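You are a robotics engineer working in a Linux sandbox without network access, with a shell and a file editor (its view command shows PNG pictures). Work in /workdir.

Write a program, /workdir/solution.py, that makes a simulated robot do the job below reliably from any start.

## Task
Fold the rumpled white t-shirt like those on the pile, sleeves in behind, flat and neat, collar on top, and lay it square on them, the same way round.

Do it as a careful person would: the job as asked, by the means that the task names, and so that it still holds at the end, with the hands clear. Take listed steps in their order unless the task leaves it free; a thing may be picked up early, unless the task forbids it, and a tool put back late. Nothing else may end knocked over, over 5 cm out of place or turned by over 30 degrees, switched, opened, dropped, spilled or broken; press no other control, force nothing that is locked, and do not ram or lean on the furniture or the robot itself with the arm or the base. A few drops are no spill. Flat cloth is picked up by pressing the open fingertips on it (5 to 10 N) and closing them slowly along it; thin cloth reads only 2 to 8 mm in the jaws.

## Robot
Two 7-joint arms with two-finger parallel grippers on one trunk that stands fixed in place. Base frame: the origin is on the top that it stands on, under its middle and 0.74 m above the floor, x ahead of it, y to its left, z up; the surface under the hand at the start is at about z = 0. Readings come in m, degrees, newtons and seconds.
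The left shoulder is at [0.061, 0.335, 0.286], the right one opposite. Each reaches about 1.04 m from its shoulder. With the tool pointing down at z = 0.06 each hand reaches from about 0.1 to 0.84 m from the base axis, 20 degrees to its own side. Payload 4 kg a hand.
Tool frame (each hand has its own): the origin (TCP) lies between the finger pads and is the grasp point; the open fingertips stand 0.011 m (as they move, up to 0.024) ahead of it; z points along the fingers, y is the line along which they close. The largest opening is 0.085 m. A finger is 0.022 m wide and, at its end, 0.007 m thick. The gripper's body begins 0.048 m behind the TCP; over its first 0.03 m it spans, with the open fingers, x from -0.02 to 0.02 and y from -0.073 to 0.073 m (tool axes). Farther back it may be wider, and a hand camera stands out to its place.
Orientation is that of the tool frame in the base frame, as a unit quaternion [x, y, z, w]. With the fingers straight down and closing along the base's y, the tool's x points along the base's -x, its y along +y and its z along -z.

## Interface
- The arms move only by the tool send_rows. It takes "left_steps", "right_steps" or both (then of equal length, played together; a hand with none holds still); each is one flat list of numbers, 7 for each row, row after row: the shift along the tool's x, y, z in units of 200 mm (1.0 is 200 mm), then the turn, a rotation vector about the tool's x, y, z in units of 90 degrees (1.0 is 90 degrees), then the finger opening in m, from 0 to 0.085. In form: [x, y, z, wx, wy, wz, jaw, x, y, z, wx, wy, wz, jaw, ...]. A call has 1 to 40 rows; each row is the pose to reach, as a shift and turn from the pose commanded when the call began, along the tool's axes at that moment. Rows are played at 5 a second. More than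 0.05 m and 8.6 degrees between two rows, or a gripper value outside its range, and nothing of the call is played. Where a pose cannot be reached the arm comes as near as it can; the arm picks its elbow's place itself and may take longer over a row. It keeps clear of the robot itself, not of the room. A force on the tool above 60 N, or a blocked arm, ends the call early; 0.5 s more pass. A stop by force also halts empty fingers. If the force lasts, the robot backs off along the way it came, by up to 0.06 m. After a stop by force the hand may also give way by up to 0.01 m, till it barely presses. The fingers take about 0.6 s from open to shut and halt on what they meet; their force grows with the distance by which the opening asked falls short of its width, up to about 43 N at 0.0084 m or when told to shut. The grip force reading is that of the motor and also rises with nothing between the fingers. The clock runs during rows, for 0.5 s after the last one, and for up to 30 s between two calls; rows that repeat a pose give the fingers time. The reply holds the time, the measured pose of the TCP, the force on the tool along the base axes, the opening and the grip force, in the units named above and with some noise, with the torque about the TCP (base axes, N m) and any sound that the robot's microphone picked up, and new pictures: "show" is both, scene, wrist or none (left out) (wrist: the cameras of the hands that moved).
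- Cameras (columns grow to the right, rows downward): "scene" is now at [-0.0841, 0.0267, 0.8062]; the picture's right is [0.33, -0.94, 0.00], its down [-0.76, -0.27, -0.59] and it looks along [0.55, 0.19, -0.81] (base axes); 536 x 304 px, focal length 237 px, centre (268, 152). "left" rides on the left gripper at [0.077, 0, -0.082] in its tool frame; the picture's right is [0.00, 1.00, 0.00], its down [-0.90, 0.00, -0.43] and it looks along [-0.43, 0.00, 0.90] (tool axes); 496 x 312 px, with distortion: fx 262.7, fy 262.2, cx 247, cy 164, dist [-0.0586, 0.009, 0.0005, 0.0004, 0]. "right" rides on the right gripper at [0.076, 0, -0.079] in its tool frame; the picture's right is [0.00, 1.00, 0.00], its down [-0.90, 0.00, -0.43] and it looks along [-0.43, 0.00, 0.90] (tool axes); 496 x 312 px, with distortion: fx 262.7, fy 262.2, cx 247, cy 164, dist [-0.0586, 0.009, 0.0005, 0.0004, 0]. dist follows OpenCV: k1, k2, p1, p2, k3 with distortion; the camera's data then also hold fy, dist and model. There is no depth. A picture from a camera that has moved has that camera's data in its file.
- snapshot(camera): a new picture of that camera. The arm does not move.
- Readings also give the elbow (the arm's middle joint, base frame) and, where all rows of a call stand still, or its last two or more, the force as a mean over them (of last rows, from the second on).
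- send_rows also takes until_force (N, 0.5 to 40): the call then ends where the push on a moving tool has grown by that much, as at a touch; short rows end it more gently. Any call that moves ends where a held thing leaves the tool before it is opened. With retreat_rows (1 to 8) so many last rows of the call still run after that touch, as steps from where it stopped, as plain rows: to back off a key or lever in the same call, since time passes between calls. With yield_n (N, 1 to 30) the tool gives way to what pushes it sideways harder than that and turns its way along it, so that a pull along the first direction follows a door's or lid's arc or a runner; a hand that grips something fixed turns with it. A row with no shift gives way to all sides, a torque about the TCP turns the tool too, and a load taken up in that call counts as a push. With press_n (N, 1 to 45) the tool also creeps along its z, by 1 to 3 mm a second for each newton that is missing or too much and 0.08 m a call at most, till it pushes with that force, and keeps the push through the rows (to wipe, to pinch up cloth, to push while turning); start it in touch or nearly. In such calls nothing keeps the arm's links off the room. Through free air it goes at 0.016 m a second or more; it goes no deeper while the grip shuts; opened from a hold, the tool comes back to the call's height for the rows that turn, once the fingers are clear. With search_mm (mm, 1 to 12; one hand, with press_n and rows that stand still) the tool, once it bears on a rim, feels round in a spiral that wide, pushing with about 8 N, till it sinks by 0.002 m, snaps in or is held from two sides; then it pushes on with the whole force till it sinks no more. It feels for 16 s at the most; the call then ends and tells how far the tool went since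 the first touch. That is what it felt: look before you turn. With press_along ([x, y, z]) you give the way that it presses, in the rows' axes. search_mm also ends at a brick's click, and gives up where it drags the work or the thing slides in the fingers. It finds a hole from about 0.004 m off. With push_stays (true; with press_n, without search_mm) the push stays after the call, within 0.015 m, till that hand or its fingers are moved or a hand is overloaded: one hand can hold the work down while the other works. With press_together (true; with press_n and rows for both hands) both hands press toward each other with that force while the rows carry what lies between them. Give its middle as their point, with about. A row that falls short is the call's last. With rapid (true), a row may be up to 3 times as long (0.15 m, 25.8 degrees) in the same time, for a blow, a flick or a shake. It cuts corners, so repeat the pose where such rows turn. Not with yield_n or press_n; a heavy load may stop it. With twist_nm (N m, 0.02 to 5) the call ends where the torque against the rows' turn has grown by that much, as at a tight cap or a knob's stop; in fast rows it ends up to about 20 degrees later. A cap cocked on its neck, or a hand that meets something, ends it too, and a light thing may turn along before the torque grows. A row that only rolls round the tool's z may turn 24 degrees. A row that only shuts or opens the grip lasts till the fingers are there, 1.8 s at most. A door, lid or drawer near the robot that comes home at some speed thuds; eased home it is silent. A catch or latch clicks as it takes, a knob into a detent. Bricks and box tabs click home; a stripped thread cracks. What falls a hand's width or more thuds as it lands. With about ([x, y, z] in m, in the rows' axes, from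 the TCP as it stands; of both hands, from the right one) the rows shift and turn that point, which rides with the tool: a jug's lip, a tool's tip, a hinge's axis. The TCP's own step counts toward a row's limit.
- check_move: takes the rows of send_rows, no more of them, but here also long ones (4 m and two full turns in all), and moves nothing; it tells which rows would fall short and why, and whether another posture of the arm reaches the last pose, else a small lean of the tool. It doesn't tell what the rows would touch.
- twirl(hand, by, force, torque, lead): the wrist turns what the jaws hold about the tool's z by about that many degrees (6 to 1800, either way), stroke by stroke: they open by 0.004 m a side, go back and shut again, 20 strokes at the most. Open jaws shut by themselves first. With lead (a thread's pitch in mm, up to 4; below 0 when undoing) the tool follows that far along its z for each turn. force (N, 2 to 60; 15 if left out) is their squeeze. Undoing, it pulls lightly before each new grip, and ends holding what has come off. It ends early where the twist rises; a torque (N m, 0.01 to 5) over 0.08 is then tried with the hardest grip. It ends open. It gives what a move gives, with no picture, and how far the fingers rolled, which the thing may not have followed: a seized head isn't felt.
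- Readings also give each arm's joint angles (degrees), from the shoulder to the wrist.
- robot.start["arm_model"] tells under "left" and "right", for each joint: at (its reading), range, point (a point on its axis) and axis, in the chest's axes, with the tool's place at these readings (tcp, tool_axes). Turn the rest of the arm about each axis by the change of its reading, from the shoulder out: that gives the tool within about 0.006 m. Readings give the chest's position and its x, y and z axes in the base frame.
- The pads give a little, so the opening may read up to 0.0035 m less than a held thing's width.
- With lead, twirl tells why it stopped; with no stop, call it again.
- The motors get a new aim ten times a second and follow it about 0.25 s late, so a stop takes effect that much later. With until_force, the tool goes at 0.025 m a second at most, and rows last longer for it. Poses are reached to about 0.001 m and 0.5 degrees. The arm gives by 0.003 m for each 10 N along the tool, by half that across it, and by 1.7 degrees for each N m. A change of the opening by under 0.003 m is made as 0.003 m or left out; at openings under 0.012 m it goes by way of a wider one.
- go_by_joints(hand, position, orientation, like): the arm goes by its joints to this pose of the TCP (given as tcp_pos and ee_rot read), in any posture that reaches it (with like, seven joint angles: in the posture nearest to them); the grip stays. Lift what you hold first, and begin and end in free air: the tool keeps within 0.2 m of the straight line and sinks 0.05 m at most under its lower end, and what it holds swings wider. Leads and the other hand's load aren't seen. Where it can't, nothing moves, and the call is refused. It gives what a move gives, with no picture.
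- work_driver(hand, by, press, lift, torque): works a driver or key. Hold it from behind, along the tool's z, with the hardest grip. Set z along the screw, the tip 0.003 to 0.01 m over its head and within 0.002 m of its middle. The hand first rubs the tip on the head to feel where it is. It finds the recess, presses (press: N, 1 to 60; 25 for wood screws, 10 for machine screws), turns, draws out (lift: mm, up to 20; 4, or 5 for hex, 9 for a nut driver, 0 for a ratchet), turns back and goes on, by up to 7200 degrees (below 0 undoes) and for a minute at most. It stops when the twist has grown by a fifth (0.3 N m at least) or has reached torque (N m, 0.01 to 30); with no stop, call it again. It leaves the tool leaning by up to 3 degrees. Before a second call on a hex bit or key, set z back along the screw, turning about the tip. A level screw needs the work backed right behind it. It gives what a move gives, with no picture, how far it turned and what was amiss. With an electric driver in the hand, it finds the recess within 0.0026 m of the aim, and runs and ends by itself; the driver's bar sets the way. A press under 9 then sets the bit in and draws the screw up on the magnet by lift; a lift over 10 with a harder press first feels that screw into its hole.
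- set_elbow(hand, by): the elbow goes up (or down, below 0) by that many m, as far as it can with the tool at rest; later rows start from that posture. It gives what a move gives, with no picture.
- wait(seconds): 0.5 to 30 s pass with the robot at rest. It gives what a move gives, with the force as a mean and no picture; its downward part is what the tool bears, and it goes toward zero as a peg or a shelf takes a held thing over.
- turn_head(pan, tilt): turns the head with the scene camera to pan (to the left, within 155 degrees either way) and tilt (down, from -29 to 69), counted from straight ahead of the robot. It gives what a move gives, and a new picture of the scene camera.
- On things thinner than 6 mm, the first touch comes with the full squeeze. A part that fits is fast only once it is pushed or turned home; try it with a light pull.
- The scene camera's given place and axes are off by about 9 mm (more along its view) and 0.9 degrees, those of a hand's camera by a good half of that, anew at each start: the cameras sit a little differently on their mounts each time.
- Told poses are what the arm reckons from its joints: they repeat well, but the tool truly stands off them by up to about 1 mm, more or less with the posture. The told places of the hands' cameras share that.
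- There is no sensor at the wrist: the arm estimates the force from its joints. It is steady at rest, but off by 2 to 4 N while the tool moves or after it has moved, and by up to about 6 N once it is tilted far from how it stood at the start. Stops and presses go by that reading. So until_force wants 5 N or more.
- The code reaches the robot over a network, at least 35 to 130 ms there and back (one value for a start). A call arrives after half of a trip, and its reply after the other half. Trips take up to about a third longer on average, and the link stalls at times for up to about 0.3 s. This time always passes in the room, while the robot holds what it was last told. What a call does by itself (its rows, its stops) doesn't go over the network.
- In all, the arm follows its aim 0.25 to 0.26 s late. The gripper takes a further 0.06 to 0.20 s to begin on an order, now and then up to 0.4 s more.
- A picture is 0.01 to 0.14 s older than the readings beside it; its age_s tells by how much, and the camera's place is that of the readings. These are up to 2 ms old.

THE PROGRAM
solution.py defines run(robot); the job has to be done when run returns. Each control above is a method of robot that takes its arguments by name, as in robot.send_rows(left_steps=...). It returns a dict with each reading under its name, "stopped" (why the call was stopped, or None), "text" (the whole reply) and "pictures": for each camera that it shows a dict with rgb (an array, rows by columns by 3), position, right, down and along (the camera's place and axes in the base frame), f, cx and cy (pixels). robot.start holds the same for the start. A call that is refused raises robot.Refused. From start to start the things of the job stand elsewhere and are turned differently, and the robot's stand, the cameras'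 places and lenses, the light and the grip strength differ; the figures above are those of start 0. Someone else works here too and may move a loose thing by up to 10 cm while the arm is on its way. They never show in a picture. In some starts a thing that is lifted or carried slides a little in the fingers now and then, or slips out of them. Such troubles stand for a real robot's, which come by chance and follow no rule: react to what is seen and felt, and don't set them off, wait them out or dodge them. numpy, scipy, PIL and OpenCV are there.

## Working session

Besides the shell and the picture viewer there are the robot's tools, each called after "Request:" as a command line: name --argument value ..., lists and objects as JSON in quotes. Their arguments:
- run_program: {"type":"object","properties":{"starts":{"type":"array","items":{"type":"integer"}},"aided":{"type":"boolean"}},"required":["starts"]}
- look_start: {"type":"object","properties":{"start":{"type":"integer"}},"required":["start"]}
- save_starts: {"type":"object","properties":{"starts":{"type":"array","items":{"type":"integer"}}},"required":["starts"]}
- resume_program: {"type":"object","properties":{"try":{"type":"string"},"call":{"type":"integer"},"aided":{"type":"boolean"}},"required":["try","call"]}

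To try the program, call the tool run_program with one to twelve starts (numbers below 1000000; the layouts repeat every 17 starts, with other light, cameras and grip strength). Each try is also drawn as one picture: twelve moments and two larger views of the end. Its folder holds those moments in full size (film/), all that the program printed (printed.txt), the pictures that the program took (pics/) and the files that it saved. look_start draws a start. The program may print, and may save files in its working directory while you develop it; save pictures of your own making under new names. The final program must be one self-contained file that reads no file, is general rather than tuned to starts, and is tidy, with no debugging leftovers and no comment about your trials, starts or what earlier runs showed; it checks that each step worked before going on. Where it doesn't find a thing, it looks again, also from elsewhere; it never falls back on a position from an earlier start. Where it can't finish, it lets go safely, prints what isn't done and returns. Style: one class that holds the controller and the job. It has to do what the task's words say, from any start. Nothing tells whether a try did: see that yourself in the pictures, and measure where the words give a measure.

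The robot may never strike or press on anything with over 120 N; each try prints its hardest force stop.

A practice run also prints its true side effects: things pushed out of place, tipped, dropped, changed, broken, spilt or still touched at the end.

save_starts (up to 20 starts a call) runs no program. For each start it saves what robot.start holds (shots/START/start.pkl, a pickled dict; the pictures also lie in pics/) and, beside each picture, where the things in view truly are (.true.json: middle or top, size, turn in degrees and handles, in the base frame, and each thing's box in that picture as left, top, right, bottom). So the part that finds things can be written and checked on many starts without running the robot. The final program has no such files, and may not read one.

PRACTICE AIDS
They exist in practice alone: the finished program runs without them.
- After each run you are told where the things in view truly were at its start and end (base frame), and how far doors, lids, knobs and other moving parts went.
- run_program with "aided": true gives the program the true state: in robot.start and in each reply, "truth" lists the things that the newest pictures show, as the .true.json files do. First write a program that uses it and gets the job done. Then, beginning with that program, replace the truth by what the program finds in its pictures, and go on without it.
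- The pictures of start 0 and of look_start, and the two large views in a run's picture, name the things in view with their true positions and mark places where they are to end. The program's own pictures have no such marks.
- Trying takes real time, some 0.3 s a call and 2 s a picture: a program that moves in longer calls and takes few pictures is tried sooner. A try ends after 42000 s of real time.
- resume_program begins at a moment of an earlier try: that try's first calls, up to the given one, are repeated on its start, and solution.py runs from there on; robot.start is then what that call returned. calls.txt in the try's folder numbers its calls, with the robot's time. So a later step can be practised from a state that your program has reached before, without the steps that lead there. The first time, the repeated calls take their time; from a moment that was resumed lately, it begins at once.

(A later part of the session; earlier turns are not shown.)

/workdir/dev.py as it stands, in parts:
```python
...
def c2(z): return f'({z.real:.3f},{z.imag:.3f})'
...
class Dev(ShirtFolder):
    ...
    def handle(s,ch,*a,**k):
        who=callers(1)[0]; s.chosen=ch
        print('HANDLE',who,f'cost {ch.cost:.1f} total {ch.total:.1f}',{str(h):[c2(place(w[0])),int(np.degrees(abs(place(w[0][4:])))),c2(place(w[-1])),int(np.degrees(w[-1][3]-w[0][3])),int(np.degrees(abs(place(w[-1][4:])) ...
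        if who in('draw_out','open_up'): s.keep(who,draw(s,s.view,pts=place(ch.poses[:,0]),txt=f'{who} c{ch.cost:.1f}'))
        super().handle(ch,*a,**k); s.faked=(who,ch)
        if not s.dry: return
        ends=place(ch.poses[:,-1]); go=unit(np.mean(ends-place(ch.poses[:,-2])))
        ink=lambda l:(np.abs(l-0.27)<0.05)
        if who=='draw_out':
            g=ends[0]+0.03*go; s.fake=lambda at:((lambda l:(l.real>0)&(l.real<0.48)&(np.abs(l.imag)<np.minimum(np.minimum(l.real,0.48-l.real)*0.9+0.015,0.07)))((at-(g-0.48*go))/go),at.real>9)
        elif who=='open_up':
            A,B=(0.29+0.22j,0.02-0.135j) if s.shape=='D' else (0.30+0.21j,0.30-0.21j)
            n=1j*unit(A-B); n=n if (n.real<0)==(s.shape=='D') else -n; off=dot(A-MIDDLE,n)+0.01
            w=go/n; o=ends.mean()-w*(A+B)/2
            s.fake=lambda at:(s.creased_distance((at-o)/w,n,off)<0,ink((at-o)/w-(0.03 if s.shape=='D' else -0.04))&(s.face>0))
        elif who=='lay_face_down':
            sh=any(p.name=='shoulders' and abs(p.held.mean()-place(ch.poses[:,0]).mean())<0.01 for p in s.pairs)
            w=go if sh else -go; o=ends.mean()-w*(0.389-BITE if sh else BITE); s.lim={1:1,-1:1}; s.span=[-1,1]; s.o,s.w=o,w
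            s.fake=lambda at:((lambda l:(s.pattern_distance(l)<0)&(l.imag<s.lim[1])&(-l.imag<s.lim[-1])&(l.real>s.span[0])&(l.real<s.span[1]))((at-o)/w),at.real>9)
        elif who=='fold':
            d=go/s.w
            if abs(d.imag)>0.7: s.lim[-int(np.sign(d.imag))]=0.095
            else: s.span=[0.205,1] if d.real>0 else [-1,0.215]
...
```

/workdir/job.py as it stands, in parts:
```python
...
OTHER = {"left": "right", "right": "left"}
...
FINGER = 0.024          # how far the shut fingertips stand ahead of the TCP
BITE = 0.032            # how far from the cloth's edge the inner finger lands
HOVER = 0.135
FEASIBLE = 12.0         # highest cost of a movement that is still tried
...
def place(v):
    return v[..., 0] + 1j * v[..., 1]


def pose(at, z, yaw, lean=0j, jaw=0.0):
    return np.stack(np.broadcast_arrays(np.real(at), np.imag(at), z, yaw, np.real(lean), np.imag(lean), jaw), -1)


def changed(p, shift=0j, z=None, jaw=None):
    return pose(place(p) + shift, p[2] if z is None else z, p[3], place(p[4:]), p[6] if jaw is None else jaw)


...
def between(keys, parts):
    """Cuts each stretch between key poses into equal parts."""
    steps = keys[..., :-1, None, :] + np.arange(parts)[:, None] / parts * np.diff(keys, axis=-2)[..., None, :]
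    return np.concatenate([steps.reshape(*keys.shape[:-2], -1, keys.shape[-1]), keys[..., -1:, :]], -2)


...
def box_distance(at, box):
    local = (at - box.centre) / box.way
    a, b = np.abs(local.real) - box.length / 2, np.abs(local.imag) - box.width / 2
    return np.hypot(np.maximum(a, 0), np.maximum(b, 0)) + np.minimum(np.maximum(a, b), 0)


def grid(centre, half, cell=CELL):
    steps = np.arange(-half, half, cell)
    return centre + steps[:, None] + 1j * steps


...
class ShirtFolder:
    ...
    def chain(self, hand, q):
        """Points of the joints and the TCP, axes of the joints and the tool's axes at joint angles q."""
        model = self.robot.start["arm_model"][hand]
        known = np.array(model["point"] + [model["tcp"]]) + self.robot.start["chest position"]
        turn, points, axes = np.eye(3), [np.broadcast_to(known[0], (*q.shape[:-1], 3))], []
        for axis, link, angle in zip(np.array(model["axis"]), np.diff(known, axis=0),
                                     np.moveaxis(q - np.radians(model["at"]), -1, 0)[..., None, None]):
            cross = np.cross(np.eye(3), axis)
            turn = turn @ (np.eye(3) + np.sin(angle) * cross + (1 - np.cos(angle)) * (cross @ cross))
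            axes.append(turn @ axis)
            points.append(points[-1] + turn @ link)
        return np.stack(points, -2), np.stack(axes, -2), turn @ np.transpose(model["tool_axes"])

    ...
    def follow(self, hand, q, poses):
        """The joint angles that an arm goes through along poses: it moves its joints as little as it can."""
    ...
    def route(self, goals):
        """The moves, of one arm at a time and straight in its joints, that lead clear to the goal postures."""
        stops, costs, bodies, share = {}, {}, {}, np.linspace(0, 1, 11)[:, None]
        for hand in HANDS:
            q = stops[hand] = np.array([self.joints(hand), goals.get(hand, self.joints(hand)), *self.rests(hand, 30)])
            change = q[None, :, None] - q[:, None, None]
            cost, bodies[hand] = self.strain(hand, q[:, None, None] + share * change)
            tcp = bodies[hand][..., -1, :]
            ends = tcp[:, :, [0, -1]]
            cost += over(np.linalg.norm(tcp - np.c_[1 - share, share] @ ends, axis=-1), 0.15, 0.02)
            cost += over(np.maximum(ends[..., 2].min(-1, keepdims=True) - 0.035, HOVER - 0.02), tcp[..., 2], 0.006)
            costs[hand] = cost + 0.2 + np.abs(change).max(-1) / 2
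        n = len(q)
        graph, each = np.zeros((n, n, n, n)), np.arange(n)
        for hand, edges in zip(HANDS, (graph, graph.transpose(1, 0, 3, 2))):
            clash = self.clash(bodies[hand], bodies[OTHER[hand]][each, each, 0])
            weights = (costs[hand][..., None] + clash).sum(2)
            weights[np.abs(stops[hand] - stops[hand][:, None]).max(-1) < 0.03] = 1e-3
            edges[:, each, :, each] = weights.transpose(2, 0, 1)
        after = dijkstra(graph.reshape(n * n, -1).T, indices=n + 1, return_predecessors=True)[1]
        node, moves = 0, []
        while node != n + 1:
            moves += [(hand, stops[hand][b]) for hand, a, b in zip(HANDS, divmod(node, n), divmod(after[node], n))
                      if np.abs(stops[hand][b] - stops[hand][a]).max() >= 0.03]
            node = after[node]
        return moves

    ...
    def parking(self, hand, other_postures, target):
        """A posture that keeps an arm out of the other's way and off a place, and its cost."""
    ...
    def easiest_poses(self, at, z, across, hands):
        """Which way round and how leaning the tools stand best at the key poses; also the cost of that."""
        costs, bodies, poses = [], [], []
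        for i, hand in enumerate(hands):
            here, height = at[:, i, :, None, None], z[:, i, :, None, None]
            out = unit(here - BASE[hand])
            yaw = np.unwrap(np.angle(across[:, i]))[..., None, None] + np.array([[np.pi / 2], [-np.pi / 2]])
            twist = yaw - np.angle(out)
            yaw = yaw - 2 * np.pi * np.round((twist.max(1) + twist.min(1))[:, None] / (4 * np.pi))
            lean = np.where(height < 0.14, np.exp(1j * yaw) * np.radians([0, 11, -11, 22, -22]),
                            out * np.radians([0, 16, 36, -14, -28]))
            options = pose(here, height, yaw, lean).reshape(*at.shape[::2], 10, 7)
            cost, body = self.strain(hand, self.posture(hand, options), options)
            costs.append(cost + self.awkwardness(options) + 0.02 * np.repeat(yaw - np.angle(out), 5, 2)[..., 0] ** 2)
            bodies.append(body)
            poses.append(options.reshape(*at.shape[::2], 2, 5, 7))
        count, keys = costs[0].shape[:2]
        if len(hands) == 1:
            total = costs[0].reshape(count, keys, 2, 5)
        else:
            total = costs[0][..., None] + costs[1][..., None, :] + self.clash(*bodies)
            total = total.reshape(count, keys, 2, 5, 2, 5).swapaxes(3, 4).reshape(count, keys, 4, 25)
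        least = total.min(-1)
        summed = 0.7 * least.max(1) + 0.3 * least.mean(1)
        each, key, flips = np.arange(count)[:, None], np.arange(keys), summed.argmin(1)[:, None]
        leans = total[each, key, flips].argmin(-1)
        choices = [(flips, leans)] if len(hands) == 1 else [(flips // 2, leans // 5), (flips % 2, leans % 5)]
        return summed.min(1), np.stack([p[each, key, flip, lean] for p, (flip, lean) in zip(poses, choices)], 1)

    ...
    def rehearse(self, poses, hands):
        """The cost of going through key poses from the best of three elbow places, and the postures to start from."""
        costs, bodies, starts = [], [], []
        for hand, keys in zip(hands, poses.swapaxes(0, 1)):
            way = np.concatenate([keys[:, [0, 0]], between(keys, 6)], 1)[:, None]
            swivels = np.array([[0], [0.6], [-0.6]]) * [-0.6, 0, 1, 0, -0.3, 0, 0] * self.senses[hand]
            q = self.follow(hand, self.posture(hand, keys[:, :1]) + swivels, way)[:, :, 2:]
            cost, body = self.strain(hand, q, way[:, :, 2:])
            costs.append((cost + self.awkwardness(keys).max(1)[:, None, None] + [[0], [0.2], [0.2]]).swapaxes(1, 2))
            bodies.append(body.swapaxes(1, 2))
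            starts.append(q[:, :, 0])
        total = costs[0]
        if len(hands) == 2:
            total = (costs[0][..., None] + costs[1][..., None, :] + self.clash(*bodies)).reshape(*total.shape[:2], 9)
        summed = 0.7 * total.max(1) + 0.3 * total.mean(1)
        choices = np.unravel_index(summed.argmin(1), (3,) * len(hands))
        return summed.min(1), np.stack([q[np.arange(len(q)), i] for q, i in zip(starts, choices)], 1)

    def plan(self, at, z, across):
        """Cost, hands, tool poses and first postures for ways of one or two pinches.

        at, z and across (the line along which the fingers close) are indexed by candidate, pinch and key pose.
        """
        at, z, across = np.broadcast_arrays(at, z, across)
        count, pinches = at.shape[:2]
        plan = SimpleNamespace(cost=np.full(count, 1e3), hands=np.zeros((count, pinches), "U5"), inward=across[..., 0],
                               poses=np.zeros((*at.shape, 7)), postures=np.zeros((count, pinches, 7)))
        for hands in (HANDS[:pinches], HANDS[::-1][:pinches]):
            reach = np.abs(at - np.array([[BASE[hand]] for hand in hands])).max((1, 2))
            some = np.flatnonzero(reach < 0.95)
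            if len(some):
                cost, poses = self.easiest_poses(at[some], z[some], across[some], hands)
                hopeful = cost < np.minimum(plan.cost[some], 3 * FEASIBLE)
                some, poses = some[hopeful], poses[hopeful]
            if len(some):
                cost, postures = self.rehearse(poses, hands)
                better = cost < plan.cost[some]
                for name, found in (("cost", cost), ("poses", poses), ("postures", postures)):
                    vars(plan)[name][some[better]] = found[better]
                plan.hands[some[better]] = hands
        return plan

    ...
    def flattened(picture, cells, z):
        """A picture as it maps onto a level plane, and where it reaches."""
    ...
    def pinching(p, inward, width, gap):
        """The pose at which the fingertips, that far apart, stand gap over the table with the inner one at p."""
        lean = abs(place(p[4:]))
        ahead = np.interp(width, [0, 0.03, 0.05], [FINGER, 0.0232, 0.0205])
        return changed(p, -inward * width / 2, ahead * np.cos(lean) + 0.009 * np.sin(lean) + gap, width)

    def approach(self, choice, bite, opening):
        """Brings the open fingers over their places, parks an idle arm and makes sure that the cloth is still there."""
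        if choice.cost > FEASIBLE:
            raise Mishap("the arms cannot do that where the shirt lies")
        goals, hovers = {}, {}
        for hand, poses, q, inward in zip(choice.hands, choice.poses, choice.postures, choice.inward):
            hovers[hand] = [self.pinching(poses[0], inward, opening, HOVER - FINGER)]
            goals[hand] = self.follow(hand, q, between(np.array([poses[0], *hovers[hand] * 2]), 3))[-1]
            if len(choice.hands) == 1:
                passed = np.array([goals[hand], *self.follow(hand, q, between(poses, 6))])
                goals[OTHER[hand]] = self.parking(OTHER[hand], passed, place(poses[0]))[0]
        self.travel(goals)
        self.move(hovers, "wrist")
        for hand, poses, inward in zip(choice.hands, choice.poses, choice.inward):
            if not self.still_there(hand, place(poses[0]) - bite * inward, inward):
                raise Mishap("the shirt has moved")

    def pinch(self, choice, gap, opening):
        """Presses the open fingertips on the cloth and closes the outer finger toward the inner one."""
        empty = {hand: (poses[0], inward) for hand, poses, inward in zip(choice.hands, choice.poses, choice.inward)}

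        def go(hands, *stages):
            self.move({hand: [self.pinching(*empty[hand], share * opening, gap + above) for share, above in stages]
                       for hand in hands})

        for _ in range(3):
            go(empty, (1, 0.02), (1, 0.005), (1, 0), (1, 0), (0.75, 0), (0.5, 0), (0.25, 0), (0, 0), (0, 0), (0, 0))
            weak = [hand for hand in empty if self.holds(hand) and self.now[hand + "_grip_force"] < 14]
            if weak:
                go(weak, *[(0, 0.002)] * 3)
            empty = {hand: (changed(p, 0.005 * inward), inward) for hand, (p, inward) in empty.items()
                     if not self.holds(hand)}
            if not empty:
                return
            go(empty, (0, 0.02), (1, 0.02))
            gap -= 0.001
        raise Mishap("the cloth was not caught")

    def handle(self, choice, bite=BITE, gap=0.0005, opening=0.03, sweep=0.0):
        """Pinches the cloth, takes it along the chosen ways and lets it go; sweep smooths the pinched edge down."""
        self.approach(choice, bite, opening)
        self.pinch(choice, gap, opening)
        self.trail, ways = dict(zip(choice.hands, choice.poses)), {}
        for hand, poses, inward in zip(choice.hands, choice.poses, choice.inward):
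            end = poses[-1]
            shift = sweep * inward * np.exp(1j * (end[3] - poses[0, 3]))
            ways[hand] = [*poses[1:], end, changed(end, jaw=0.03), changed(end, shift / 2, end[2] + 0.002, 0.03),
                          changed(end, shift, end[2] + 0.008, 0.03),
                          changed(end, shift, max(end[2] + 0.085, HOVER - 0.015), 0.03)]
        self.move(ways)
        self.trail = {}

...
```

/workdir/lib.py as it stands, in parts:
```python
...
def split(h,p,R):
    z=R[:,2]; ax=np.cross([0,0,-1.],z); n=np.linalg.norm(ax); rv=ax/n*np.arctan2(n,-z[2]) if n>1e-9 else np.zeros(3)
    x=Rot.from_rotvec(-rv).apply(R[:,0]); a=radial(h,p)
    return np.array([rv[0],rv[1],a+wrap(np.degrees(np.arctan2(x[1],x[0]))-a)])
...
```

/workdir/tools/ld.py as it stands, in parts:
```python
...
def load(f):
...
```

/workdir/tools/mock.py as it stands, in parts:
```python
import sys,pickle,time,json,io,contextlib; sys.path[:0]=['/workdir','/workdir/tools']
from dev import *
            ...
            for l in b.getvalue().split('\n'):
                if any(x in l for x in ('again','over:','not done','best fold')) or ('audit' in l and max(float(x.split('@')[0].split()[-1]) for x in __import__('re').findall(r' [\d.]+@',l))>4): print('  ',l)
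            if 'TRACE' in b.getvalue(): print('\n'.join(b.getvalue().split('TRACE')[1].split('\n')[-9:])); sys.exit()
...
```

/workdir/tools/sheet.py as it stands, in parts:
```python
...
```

```bash
cd /workdir && python - <<'EOF'
s=open('job.py').read()
def rep(a,b,n=1):
    global s
    assert s.count(a)>=1,a
    s=s.replace(a,b) if n==0 else s.replace(a,b,n)
rep("HOVER = 0.135","HOVER = 0.125")
rep("costs[hand] = cost + 0.2 + np.abs(change).max(-1) / 2","costs[hand] = cost + 0.05 + np.abs(change).max(-1) / 8")
rep('''        at, z and across (the line along which the fingers close) are indexed by candidate, pinch and key pose.
        """
        at, z, across = np.broadcast_arrays(at, z, across)
''','''        at, z and across (the line along which the fingers close) are indexed by candidate, pinch and key pose.
        The poses begin and end with one in the air above the way's ends.
        """
        at, z, across = (np.pad(part, ((0, 0), (0, 0), (1, 1)), "edge") for part in np.broadcast_arrays(at, z, across))
        z[..., 0], z[..., -1] = HOVER, np.maximum(z[..., -1] + 0.08, HOVER)
''')
rep("lean = np.where(height < 0.14,","lean = np.where(height < 0.16,")
rep("between(keys, 6)], 1)[:, None]","between(keys, 5)], 1)[:, None]")
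rep('''            hovers[hand] = [self.pinching(poses[0], inward, opening, HOVER - FINGER)]
            goals[hand] = self.follow(hand, q, between(np.array([poses[0], *hovers[hand] * 2]), 3))[-1]
            if len(choice.hands) == 1:
                passed = np.array([goals[hand], *self.follow(hand, q, between(poses, 6))])
                goals[OTHER[hand]] = self.parking(OTHER[hand], passed, place(poses[0]))[0]
''','''            goals[hand], hovers[hand] = q, [changed(poses[0], jaw=opening)]
            if len(choice.hands) == 1:
                passed = self.follow(hand, q, between(poses, 5))
                goals[OTHER[hand]] = self.parking(OTHER[hand], passed, place(poses[0]))[0]
''')
rep("for hand, poses, q, inward in zip(choice.hands, choice.poses, choice.postures, choice.inward):","for hand, poses, q in zip(choice.hands, choice.poses, choice.postures):")
rep("empty = {hand: (poses[0], inward) for hand, poses, inward in","empty = {hand: (poses[1], inward) for hand, poses, inward in")
rep('''        self.trail, ways = dict(zip(choice.hands, choice.poses)), {}''','''        self.trail, ways = dict(zip(choice.hands, choice.poses[:, 1:-1])), {}''')
rep('''            end = poses[-1]
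''','''            end = poses[-2]
''')
rep('''[*poses[1:], end, changed(end, jaw=0.03), changed(end, shift / 2, end[2] + 0.002, 0.03),
                          changed(end, shift, end[2] + 0.008, 0.03),
                          changed(end, shift, max(end[2] + 0.085, HOVER - 0.015), 0.03)]''','''[*poses[2:-1], end, changed(end, jaw=0.03), changed(end, shift / 2, end[2] + 0.002, 0.03),
                          changed(end, shift, end[2] + 0.01, 0.03), changed(poses[-1], shift, jaw=0.03)]''')
rep("plan.hands[some[better]] = hands","plan.hands[some[better]] = hands")
rep('hands=np.zeros((count, pinches), "U5")','hands=np.zeros((count, pinches), object)')
open('job.py','w').write(s)
s=open('dev.py').read()
rep("int(np.degrees(abs(place(w[0][4:])))),c2(place(w[-1])),int(np.degrees(w[-1][3]-w[0][3])),int(np.degrees(abs(place(w[-1][4:]))))]","int(np.degrees(abs(place(w[1][4:])))),c2(place(w[-1])),int(np.degrees(w[-1][3]-w[0][3])),int(np.degrees(abs(place(w[-2][4:]))))]")
rep("ends-place(ch.poses[:,-2])","ends-place(ch.poses[:,-3])")
open('dev.py','w').write(s)
s=open('tools/mock.py').read()
rep(">4): print",">7): print")
rep("'not done','best fold')","'not done')")
open('tools/mock.py','w').write(s)
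EOF
(OMP_NUM_THREADS=1 python tools/mock.py 1,2,3,7,12 "[('D',1),('Y',1),('Y',-1)]" > view/m1.txt 2>&1 &  OMP_NUM_THREADS=1 python tools/mock.py 4,8,10,16 "[('D',1),('Y',1),('Y',-1)]" > view/m2.txt 2>&1; wait); cat view/m1.txt view/m2.txt | cut -c1-170 | sed "s/'//g" | uniq | head -120
```

```text
costs [(draw, 0.1), (open, 0.7), (lay_, 1.9), (fold, 0.3), (fold, 3.2), (fold, 0.5), (stac, 0.8)]
== 1 D 1 cpu 19 sim 242 active 65 carries 7 max 6.0
costs [(draw, 0.1), (open, 0.7), (lay_, 0.9), (fold, 0.1), (fold, 0.4), (fold, 2.2), (stac, 0.1)]
== 1 Y 1 cpu 14 sim 243 active 61 carries 7 max 6.2
costs [(draw, 0.1), (open, 0.7), (lay_, 6.1), (fold, 0.6), (fold, 0.0), (fold, 2.4), (stac, 0.0)]
== 1 Y -1 cpu 12 sim 248 active 64 carries 7 max 8.9
      audit [go, pinch, handle]: left 8.9@1 right 0.0@0 clash 0.3@10 of 11
      audit [travel, watch, look]: left 7.1@24 right 1.7@0 clash 0.0@0 of 25
      audit [watch, look, spread_out]: left 7.1@0 right 1.7@0 clash 0.0@0 of 1
      audit [travel, approach, handle]: left 7.1@0 right 1.7@0 clash 0.0@0 of 25
costs [(draw, 0.1), (open, 0.1), (lay_, 0.6), (fold, 0.1), (fold, 0.3), (fold, 1.1), (stac, 0.9)]
== 2 D 1 cpu 14 sim 241 active 65 carries 7 max 2.1
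costs [(draw, 0.1), (open, 0.1), (lay_, 0.1), (fold, 0.0), (fold, 0.0), (fold, 0.9), (stac, 0.0)]
== 2 Y 1 cpu 19 sim 231 active 63 carries 7 max 2.0
costs [(draw, 0.1), (open, 0.1), (lay_, 1.8), (fold, 0.0), (fold, 0.2), (fold, 1.5), (stac, 1.3)]
== 2 Y -1 cpu 18 sim 219 active 67 carries 7 max 2.2
costs [(draw, 0.1), (open, 0.6), (lay_, 1.3), (fold, 0.0), (fold, 0.1), (fold, 1.3), (stac, 0.7)]
== 3 D 1 cpu 18 sim 229 active 64 carries 7 max 3.5
costs [(draw, 0.1), (open, 0.6), (lay_, 0.9), (fold, 1.4), (fold, 0.0), (fold, 1.3), (stac, 1.3)]
== 3 Y 1 cpu 16 sim 199 active 67 carries 7 max 0.9
costs [(draw, 0.1), (open, 0.6), (lay_, 0.5), (fold, 0.0), (fold, 0.0), (fold, 1.8), (stac, 0.5)]
== 3 Y -1 cpu 16 sim 205 active 61 carries 7 max 1.2
costs [(draw, 0.1), (open, 5.7), (lay_, 5.6), (fold, 1.6), (fold, 3.7), (fold, 2.0), (stac, 0.7)]
== 7 D 1 cpu 15 sim 269 active 66 carries 7 max 7.2
      audit [handle, open_up, spread_out]: left 0.7@33 right 7.2@3 clash 0.0@0 of 39
costs [(draw, 0.1), (open, 5.7), (lay_, 6.0), (fold, 0.4), (fold, 0.6), (fold, 2.2), (stac, 0.4)]
== 7 Y 1 cpu 16 sim 236 active 63 carries 7 max 7.2
      audit [handle, open_up, spread_out]: left 0.7@33 right 7.2@3 clash 0.0@0 of 39
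      audit [handle, lay_face_down, spread_out]: left 6.0@19 right 7.2@11 clash 0.0@0 of 41
costs [(draw, 0.1), (open, 5.7), (lay_, 10.2), (fold, 0.0), (fold, 1.9), (fold, 1.8), (stac, 1.8)]
== 7 Y -1 cpu 13 sim 255 active 67 carries 7 max 13.3
      audit [handle, open_up, spread_out]: left 0.7@33 right 7.2@3 clash 0.0@0 of 39
      audit [handle, lay_face_down, spread_out]: left 0.0@0 right 13.3@19 clash 1.4@28 of 43
costs [(draw, 0.1), (open, 0.1), (lay_, 0.4), (fold, 0.7), (fold, 0.6), (fold, 2.3), (stac, 1.0)]
== 12 D 1 cpu 12 sim 215 active 65 carries 7 max 12.4
      audit [handle, fold, fold_in_half]: left 11.7@17 right 0.9@17 clash 2.6@15 of 18
      audit [travel, watch, look]: left 12.4@0 right 0.6@0 clash 0.0@0 of 25
costs [(draw, 0.1), (open, 0.1), (lay_, 2.3), (fold, 2.0), (fold, 0.0), (fold, 2.3), (stac, 1.3)]
== 12 Y 1 cpu 16 sim 208 active 64 carries 7 max 6.9
costs [(draw, 0.1), (open, 0.1), (lay_, 9.4), (fold, 1.2), (fold, 3.1), (fold, 3.4), (stac, 1.3)]
== 12 Y -1 cpu 17 sim 218 active 66 carries 7 max 10.1
      audit [handle, lay_face_down, spread_out]: left 1.2@19 right 10.1@19 clash 1.1@19 of 41
      audit [go, pinch, handle]: left 0.0@0 right 8.3@4 clash 0.0@0 of 11
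      audit [handle, fold, fold_in_half]: left 7.8@18 right 3.9@17 clash 0.0@0 of 20
costs [(draw, 1.1), (open, 3.9), (lay_, 5.1), (fold, 2.9), (fold, 2.4), (fold, 3.7), (stac, 0.1)]
== 4 D 1 cpu 16 sim 207 active 62 carries 7 max 6.3
costs [(draw, 1.1), (open, 3.9), (lay_, 8.7), (fold, 7.7), (fold, 2.3), (fold, 7.5), (stac, 0.1)]
== 4 Y 1 cpu 14 sim 232 active 66 carries 7 max 9.4
      audit [go, pinch, handle]: left 0.6@2 right 9.3@5 clash 0.0@0 of 12
      audit [handle, lay_face_down, spread_out]: left 7.7@31 right 6.5@46 clash 3.1@16 of 53
      audit [go, pinch, handle]: left 0.0@0 right 9.4@3 clash 0.0@0 of 11
costs [(draw, 1.1), (open, 3.9), (lay_, 7.0), (fold, 7.7), (fold, 1.4), (fold, 2.6), (stac, 0.1)]
== 4 Y -1 cpu 12 sim 207 active 62 carries 7 max 7.1
      audit [go, pinch, handle]: left 7.1@3 right 2.5@8 clash 0.0@0 of 11
costs [(draw, 0.1), (open, 3.1), (lay_, 0.6), (fold, 0.6), (fold, 0.6), (fold, 1.8), (stac, 0.9)]
== 8 D 1 cpu 13 sim 216 active 65 carries 7 max 7.1
      audit [travel, watch, look]: left 7.1@0 right 0.0@0 clash 0.0@0 of 25
costs [(draw, 0.1), (open, 3.1), (lay_, 2.2), (fold, 1.1), (fold, 0.0), (fold, 3.6), (stac, 0.4)]
== 8 Y 1 cpu 18 sim 200 active 62 carries 7 max 15.8
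      audit [handle, fold, fold_in_half]: left 15.8@17 right 0.0@0 clash 4.0@3 of 20
costs [(draw, 0.1), (open, 3.1), (lay_, 9.1), (fold, 1.2), (fold, 1.5), (fold, 2.3), (stac, 1.0)]
== 8 Y -1 cpu 18 sim 210 active 65 carries 7 max 10.2
      audit [handle, lay_face_down, spread_out]: left 0.3@18 right 10.2@18 clash 1.3@18 of 40
costs [(draw, 0.9), (open, 3.9), (lay_, 4.1), (fold, 9.6), (fold, 1.6), (fold, 3.3), (stac, 0.1)]
== 10 D 1 cpu 16 sim 202 active 62 carries 7 max 11.5
      audit [go, pinch, handle]: left 11.5@3 right 1.3@8 clash 0.0@0 of 11
costs [(draw, 0.9), (open, 3.9), (lay_, 9.4), (fold, 8.1), (fold, 1.6), (fold, 5.1), (stac, 0.1)]
== 10 Y 1 cpu 17 sim 238 active 65 carries 7 max 9.1
      audit [go, pinch, handle]: left 0.6@2 right 9.1@5 clash 0.0@0 of 12
      audit [handle, lay_face_down, spread_out]: left 8.4@31 right 5.3@13 clash 3.2@16 of 53
costs [(draw, 0.9), (open, 3.9), (lay_, 2.3), (lay_, 2.1), (fold, 7.7), (fold, 1.4), (fold, 2.6), (stac, 0.1)]
== 10 Y -1 cpu 17 sim 235 active 74 carries 8 max 7.1
      audit [go, pinch, handle]: left 7.1@3 right 2.5@8 clash 0.0@0 of 11
costs [(draw, 0.3), (open, 3.4), (lay_, 4.1), (fold, 7.7), (fold, 1.4), (fold, 2.6), (stac, 0.0)]
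== 16 D 1 cpu 13 sim 193 active 62 carries 7 max 7.0
costs [(draw, 0.3), (open, 3.4), (lay_, 8.8), (lay_, 2.3), (fold, 1.3), (fold, 1.4), (fold, 6.4), (stac, 0.9)]
== 16 Y 1 cpu 16 sim 242 active 77 carries 8 max 20.8
      audit [handle, lay_face_down, spread_out]: left 2.3@18 right 8.8@18 clash 0.2@18 of 40
      audit [handle, fold, fold_in_half]: left 20.0@17 right 1.4@15 clash 0.2@17 of 18
      audit [travel, watch, look]: left 20.8@0 right 0.1@0 clash 0.7@1 of 25
costs [(draw, 0.3), (open, 3.4), (lay_, 1.2), (lay_, 2.3), (fold, 7.7), (fold, 1.4), (fold, 2.6), (stac, 0.0)]
== 16 Y -1 cpu 16 sim 221 active 74 carries 8 max 7.0
```

```bash
cd /workdir && for d in runs/010_* runs/011_*; do echo $d $(grep -h '^pile' $d/log.txt | head -2 | cut -c1-140 | tr '\n' '|'); done; ls runs/011_start33 runs/011_start33/pics | head -40
```

```text
runs/010_start0 pile (0.499,0.673) -45 0.217x0.185 top 0.039 fill 0.93 [([0.504, 0.668, 0.031], -133.0), ([0.514, 0.664, 0.01], -136.0)]|pile (0.498,0.673) -44 0.217x0.184 top 0.039 fill 0.94 [([0.504, 0.668, 0.031], -133.0), ([0.514, 0.664, 0.01], -136.0)]|
runs/010_start1 pile (0.321,0.425) -39 0.213x0.183 top 0.039 fill 0.94 [([0.323, 0.424, 0.031], -129.0), ([0.337, 0.421, 0.01], -132.0)]|pile (0.321,0.426) -40 0.213x0.183 top 0.039 fill 0.93 [([0.323, 0.424, 0.031], -129.0), ([0.337, 0.421, 0.01], -132.0)]|
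runs/010_start10 pile (0.491,-0.253) -137 0.217x0.184 top 0.029 fill 0.93 [([0.482, -0.257, 0.031], 132.0), ([0.475, -0.264, 0.01], 129.0)]|
runs/010_start12 pile (0.652,-0.338) -127 0.210x0.178 top 0.039 fill 0.93 [([0.647, -0.345, 0.031], 144.0), ([0.647, -0.361, 0.01], 141.0)]|
runs/010_start16 pile (0.526,-0.249) -127 0.208x0.177 top 0.033 fill 0.93 [([0.523, -0.25, 0.031], 144.0), ([0.523, -0.266, 0.01], 141.0)]|
runs/010_start2 pile (0.465,0.608) -42 0.214x0.182 top 0.035 fill 0.93 [([0.475, 0.603, 0.031], -132.0), ([0.486, 0.599, 0.01], -135.0)]|pile (0.465,0.608) -42 0.214x0.182 top 0.035 fill 0.93 [([0.475, 0.603, 0.031], -132.0), ([0.486, 0.599, 0.01], -135.0)]|
runs/010_start3 pile (0.248,0.234) 0 0.219x0.177 top 0.035 fill 0.93 [([0.247, 0.229, 0.031], -89.0), ([0.257, 0.233, 0.01], -92.0)]|pile (0.235,0.229) 0 0.211x0.178 top 0.035 fill 0.95 [([0.247, 0.229, 0.031], -89.0), ([0.257, 0.233, 0.01], -92.0)]|
runs/010_start4 pile (0.471,-0.275) -131 0.210x0.178 top 0.037 fill 0.93 [([0.466, -0.284, 0.031], 139.0), ([0.462, -0.297, 0.01], 137.0)]|pile (0.471,-0.275) -130 0.210x0.178 top 0.037 fill 0.93 [([0.466, -0.284, 0.031], 139.0), ([0.462, -0.297, 0.01], 137.0)]|
runs/010_start5 pile (0.662,-0.369) -141 0.213x0.181 top 0.035 fill 0.93 [([0.649, -0.372, 0.031], 128.0), ([0.64, -0.377, 0.01], 126.0)]|
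runs/010_start7 pile None [([0.466, 0.739, 0.031], -134.0), ([0.476, 0.734, 0.01], -137.0)]|pile (0.467,0.741) -45 0.204x0.173 top 0.039 fill 0.93 [([0.466, 0.739, 0.031], -134.0), ([0.476, 0.734, 0.01], -137.0)]|
runs/010_start8 pile (0.586,-0.273) -139 0.211x0.179 top 0.037 fill 0.93 [([0.58, -0.279, 0.031], 131.0), ([0.572, -0.285, 0.01], 128.0)]|pile (0.586,-0.273) -139 0.211x0.179 top 0.037 fill 0.93 [([0.58, -0.279, 0.031], 131.0), ([0.572, -0.285, 0.01], 128.0)]|
runs/010_start9 pile (0.580,0.557) -39 0.211x0.179 top 0.035 fill 0.93 [([0.589, 0.556, 0.031], -129.0), ([0.604, 0.553, 0.01], -131.0)]|pile (0.579,0.557) -40 0.210x0.178 top 0.035 fill 0.93 [([0.589, 0.556, 0.031], -129.0), ([0.604, 0.553, 0.01], -131.0)]|
runs/011_start17 pile (0.498,0.671) -43 0.213x0.181 top 0.037 fill 0.93 [([0.504, 0.668, 0.031], -133.0), ([0.514, 0.664, 0.01], -136.0)]|pile (0.498,0.671) -43 0.213x0.180 top 0.037 fill 0.94 [([0.504, 0.668, 0.031], -133.0), ([0.514, 0.664, 0.01], -136.0)]|
runs/011_start20 pile (0.245,0.234) 0 0.216x0.177 top 0.039 fill 0.93 [([0.247, 0.23, 0.031], -89.0), ([0.257, 0.233, 0.01], -92.0)]|pile (0.242,0.229) 0 0.208x0.177 top 0.039 fill 0.94 [([0.247, 0.23, 0.031], -89.0), ([0.257, 0.233, 0.01], -92.0)]|
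runs/011_start21 pile (0.463,-0.278) -132 0.207x0.175 top 0.037 fill 0.94 [([0.466, -0.284, 0.031], 139.0), ([0.462, -0.297, 0.01], 137.0)]|
runs/011_start23 pile None [([0.456, 0.645, 0.031], -135.0), ([0.465, 0.64, 0.01], -138.0)]|pile (0.459,0.646) -45 0.214x0.180 top 0.037 fill 0.94 [([0.456, 0.645, 0.031], -135.0), ([0.465, 0.64, 0.01], -138.0)]|
runs/011_start24 pile None [([0.466, 0.739, 0.031], -134.0), ([0.476, 0.734, 0.01], -137.0)]|pile (0.462,0.744) -45 0.214x0.182 top 0.035 fill 0.94 [([0.466, 0.739, 0.031], -134.0), ([0.476, 0.734, 0.01], -137.0)]|
runs/011_start25 pile (0.580,-0.277) -139 0.217x0.183 top 0.035 fill 0.93 [([0.58, -0.279, 0.031], 131.0), ([0.572, -0.285, 0.01], 128.0)]|pile (0.580,-0.277) -139 0.216x0.183 top 0.035 fill 0.93 [([0.58, -0.279, 0.031], 131.0), ([0.572, -0.285, 0.01], 128.0)]|
runs/011_start27 pile (0.482,-0.255) -137 0.210x0.178 top 0.039 fill 0.93 [([0.482, -0.257, 0.031], 132.0), ([0.475, -0.264, 0.01], 129.0)]|
runs/011_start28 pile (0.595,0.510) -45 0.210x0.179 top 0.039 fill 0.94 [([0.595, 0.502, 0.031], -136.0), ([0.604, 0.496, 0.01], -138.0)]|pile (0.596,0.510) -45 0.210x0.179 top 0.039 fill 0.94 [([0.595, 0.502, 0.031], -136.0), ([0.604, 0.496, 0.01], -138.0)]|
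runs/011_start30 pile (0.484,0.686) -45 0.215x0.182 top 0.039 fill 0.94 [([0.493, 0.684, 0.031], -134.0), ([0.502, 0.679, 0.01], -137.0)]|pile (0.484,0.686) -44 0.215x0.182 top 0.039 fill 0.94 [([0.493, 0.684, 0.031], -134.0), ([0.502, 0.679, 0.01], -137.0)]|
runs/011_start31 pile None [([0.561, 0.576, 0.031], -139.0), ([0.568, 0.569, 0.01], -141.0)]|pile (0.557,0.585) -48 0.208x0.176 top 0.039 fill 0.93 [([0.561, 0.576, 0.031], -139.0), ([0.568, 0.569, 0.01], -141.0)]|
runs/011_start32 pile (0.444,0.681) -37 0.214x0.181 top 0.037 fill 0.93 [([0.447, 0.679, 0.031], -128.0), ([0.462, 0.677, 0.01], -130.0)]|pile (0.444,0.681) -39 0.213x0.181 top 0.037 fill 0.93 [([0.447, 0.679, 0.031], -128.0), ([0.462, 0.677, 0.01], -130.0)]|
runs/011_start33 pile None []|pile None []|
runs/011_start33:
calls.txt
film
film.png
log.txt
pics
printed.txt
solution.py
v01_measure_pile.png
v02_measure_pile.png

runs/011_start33/pics:
000_left.json
000_left.png
000_right.json
000_right.png
000_scene.json
000_scene.png
001_scene.json
001_scene.png
002_scene.json
002_scene.png
003_scene.json
003_scene.png
004_scene.json
004_scene.png
005_scene.json
005_scene.png
006_scene.json
006_scene.png
007_scene.json
007_scene.png
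008_scene.json
008_scene.png
013_left.json
013_left.png
013_right.json
013_right.png
015_left.json
015_left.png
```

```bash
cd /workdir && python tools/sheet.py view/s.png 1.0 6 runs/011_start33/v0*.png runs/011_start2[34]/v0[12]*.png runs/011_start31/v0[123]*.png runs/010_start0/v0[12]*.png runs/010_start3/v02*.png && grep -v '^     ' runs/011_start33/log.txt | head -40 | cut -c1-150; cat shots/0/pics/000_scene.true.json | head -c 1500; ls runs/010_start0/pics | tr '\n' ' '
```

```text
{'dry': True, 'BY_JOINTS': True, 'shape': 'Y', 'face': -1, 'real_budget': 900}
[1] t=2.4 real=5 turn_head pan_round<find_table<run
[2] t=4.3 real=4 turn_head pan_round<find_table<run
[3] t=7.5 real=7 turn_head pan_round<find_table<run
[4] t=9.3 real=4 turn_head pan_round<find_table<run
[5] t=11.2 real=4 turn_head pan_round<find_table<run
edges [(46, 0.367, False), (136, 1.047, True), (-134, 0.438, True), (-44, 0.458, False)]
[6] t=13.0 real=4 turn_head pan_round<likely_places<find_pile<run
[7] t=15.1 real=4 turn_head pan_round<likely_places<find_pile<run
[8] t=16.8 real=3 turn_head pan_round<likely_places<find_pile<run
[9] t=24.4 real=13 go_by_joints repose<travel<watch<find_pile
[10] t=32.0 real=13 go_by_joints repose<travel<watch<find_pile
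[11] t=32.7 real=3 1 move<repose<travel<watch
[12] t=34.4 real=3 go_by_joints repose<travel<watch<measure_pile
[13] t=35.1 real=2 1 move<repose<travel<watch
box 0.206x0.168 fill 0.78 (0.217,-0.083) 149
pile None []
edges [(46, 0.367, False), (136, 1.047, True), (-134, 0.438, True), (-44, 0.458, False)]
[14] t=36.8 real=3 go_by_joints repose<travel<watch<find_pile
[15] t=37.6 real=2 1 move<repose<travel<watch
[16] t=39.3 real=4 go_by_joints repose<travel<watch<measure_pile
[17] t=40.1 real=3 1 move<repose<travel<watch
box 0.206x0.168 fill 0.78 (0.216,-0.083) 149
pile None []
edges [(46, 0.366, False), (136, 1.047, True), (-134, 0.438, True), (-44, 0.458, False)]
[18] t=41.9 real=5 go_by_joints repose<travel<watch<find_pile
[19] t=45.0 real=6 go_by_joints repose<travel<watch<find_pile
[20] t=45.7 real=3 1 move<repose<travel<watch
[21] t=48.5 real=7 go_by_joints repose<travel<watch<find_pile
[22] t=56.2 real=16 go_by_joints repose<travel<watch<find_pile
   audit ['repose', 'travel', 'watch']: left 0.0@0 right 7.1@0 clash 0.0@0 of 1
[23] t=57.0 real=4 1 move<repose<travel<watch
[24] t=60.5 real=8 go_by_joints repose<travel<watch<find_pile
[25] t=63.9 real=7 go_by_joints repose<travel<watch<find_pile
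   audit ['repose', 'travel', 'watch']: left 7.1@0 right 0.0@0 clash 0.0@0 of 1
[26] t=64.7 real=3 1 move<repose<travel<watch
  REFUSED go_by_joints it found no way there; nothing moved
   audit ['travel', 'watch', 'find_pile']: left 67.0@5 right 0.0@0 clash 0.0@0 of 9
[28] t=66.4 real=4 9 move<travel<watch<find_pile
   !! left hand out of reach, approached as far as the arm can: row 4 (row 4: the arm would meet the robot's body; short by 0.022 m and 2.0 degrees)
{"time_s": 0.0, "things": [{"name": "white printed t-shirt", "centre": [0.438, 0.297, 0.024], "corners": [[0.451, 0.426, 0.012], [0.343, 0.248, 0.011], [0.445, 0.18, 0.001], [0.536, 0.369, 0.027]], "top_z": 0.068, "own_corners": [[0.456, 0.322, 0.001], [0.431, 0.317, 0.001], [0.415, 0.248, 0.001], [0.399, 0.37, 0.007]], "lies_open": 0.23, "neck": [0.477, 0.251, 0.01], "box": [220, 125, 274, 173]}, {"name": "folded t-shirt", "centre": [0.504, 0.668, 0.031], "size": [0.189, 0.229, 0.021], "yaw": -133.0, "tilt": 0, "foot_top_z": [0.021, 0.042], "box": [169, 97, 202, 130]}, {"name": "folded t-shirt", "centre": [0.514, 0.664, 0.01], "size": [0.189, 0.229, 0.021], "yaw": -136.0, "tilt": 0, "foot_top_z": [-0.002, 0.022], "box": [175, 102, 204, 132]}]}000_left.json 000_left.png 000_right.json 000_right.png 000_scene.json 000_scene.png 001_scene.json 001_scene.png 002_scene.json 002_scene.png 003_scene.json 003_scene.png 004_scene.json 004_scene.png 005_scene.json 005_scene.png 006_scene.json 006_scene.png 007_scene.json 007_scene.png 008_scene.json 008_scene.png 011_left.json 011_left.png 011_right.json 011_right.png 012_left.json 012_left.png 012_right.json 012_right.png 013_left.json 013_left.png 013_right.json 013_right.png 015_left.json 015_left.png 015_right.json 015_right.png 016_scene.json 016_scene.png 017_scene.json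 017_scene.png 018_scene.json 018_scene.png 019_left.json 019_left.png 019_right.json 019_right.png 022_left.json 022_left.png 026_left.json 026_left.png 026_right.json 026_right.png 035_left.json 035_left.png 035_right.json 035_right.png 036_left.json 036_left.png 036_right.json 036_right.png 043_left.json 043_left.png 043_right.json 043_right.png 044_left.json 044_left.png 044_right.json 044_right.png 046_left.json 046_left.png 046_right.json 046_right.png 052_left.json 052_left.png 052_right.json 052_right.png 054_left.json 054_left.png 054_right.json 054_right.png 060_left.json 060_left.png 060_right.json 060_right.png 062_left.json 062_left.png 062_right.json 062_right.png 063_left.json 063_left.png 063_right.json 063_right.png 070_left.json 070_left.png 070_right.json 070_right.png 071_left.json 071_left.png 071_right.json 071_right.png 072_left.json 072_left.png 072_right.json 072_right.png 073_left.json 073_left.png 073_right.json 073_right.png 076_left.json 076_left.png 082_left.json 082_left.png 082_right.json 082_right.png 
```

View /workdir/view/s.png

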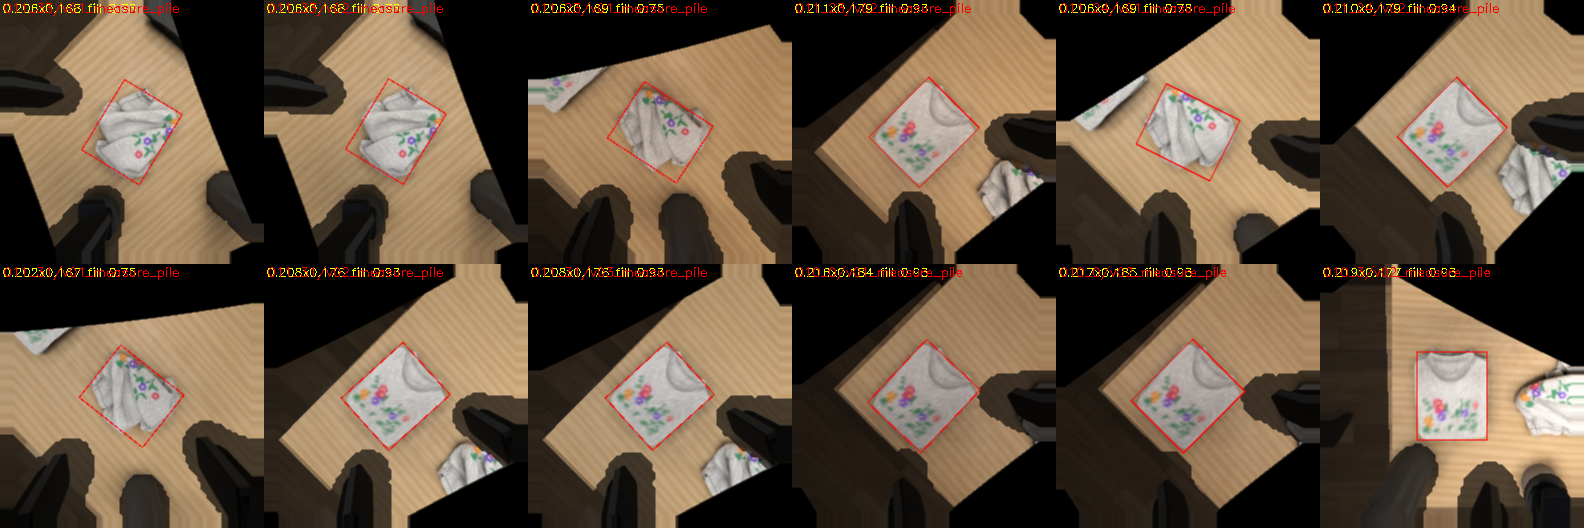

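```bash
cd /workdir && cat > tools/t_pile.py <<'EOF'
import sys; sys.path[:0]=['/workdir','/workdir/tools']
from job import *; from ld import load; import re,glob
T=[]
for d,f in (('010_start0','015_left'),('010_start3','019_left'),('010_start12',None),('011_start31',None)):
    log=open(f'runs/{d}/log.txt').read(); l=[x for x in log.split('\n') if x.startswith('pile (')][0]; tr=eval(l[l.index('[(['):])
    c=complex(*tr[0][0][:2])
    best=None
    for g in sorted(glob.glob(f'runs/{d}/pics/0[012]*_[lr]*.png')):
        p=load(g); e=abs(place(p['position'])-c)+abs(p['position'][2]-0.42)
        if best is None or e<best[0]: best=(e,g,p)
    p=best[2]; print(best[1],p['position'])
    cells=grid(c,0.19,0.001); im=ShirtFolder.flattened(p,cells,0.035)[0].astype('u1')
    for (cc,yaw),col in zip(tr,((255,0,0),(0,0,255))):
        b=SimpleNamespace(centre=complex(*cc[:2]),way=np.exp(1j*np.radians(yaw+90)),length=0.229,width=0.189)
        im[np.abs(box_distance(cells,b))<0.0005]=col
    T.append(im[::-1,::-1])
cv2.imwrite('view/s.png',np.hstack(T)[...,::-1])
EOF
python tools/t_pile.py; python tools/sheet.py view/s2.png 0.9 3 runs/011_start33/pics/00[678]_scene.png runs/011_start33/pics/0{13,17,19,2}*_right.png | head
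```

```text
runs/010_start0/pics/015_left.png [0.5091 0.6826 0.4197]
runs/010_start3/pics/011_left.png [0.4073 0.152  0.4203]
runs/010_start12/pics/012_right.png [ 0.6538 -0.3385  0.4205]
runs/011_start31/pics/025_left.png [0.5566 0.5849 0.4206][ WARN:0@0.047] global loadsave.cpp:275 findDecoder imread_('runs/011_start33/pics/019*_right.png'): can't open/read file: check file path/integrity
```

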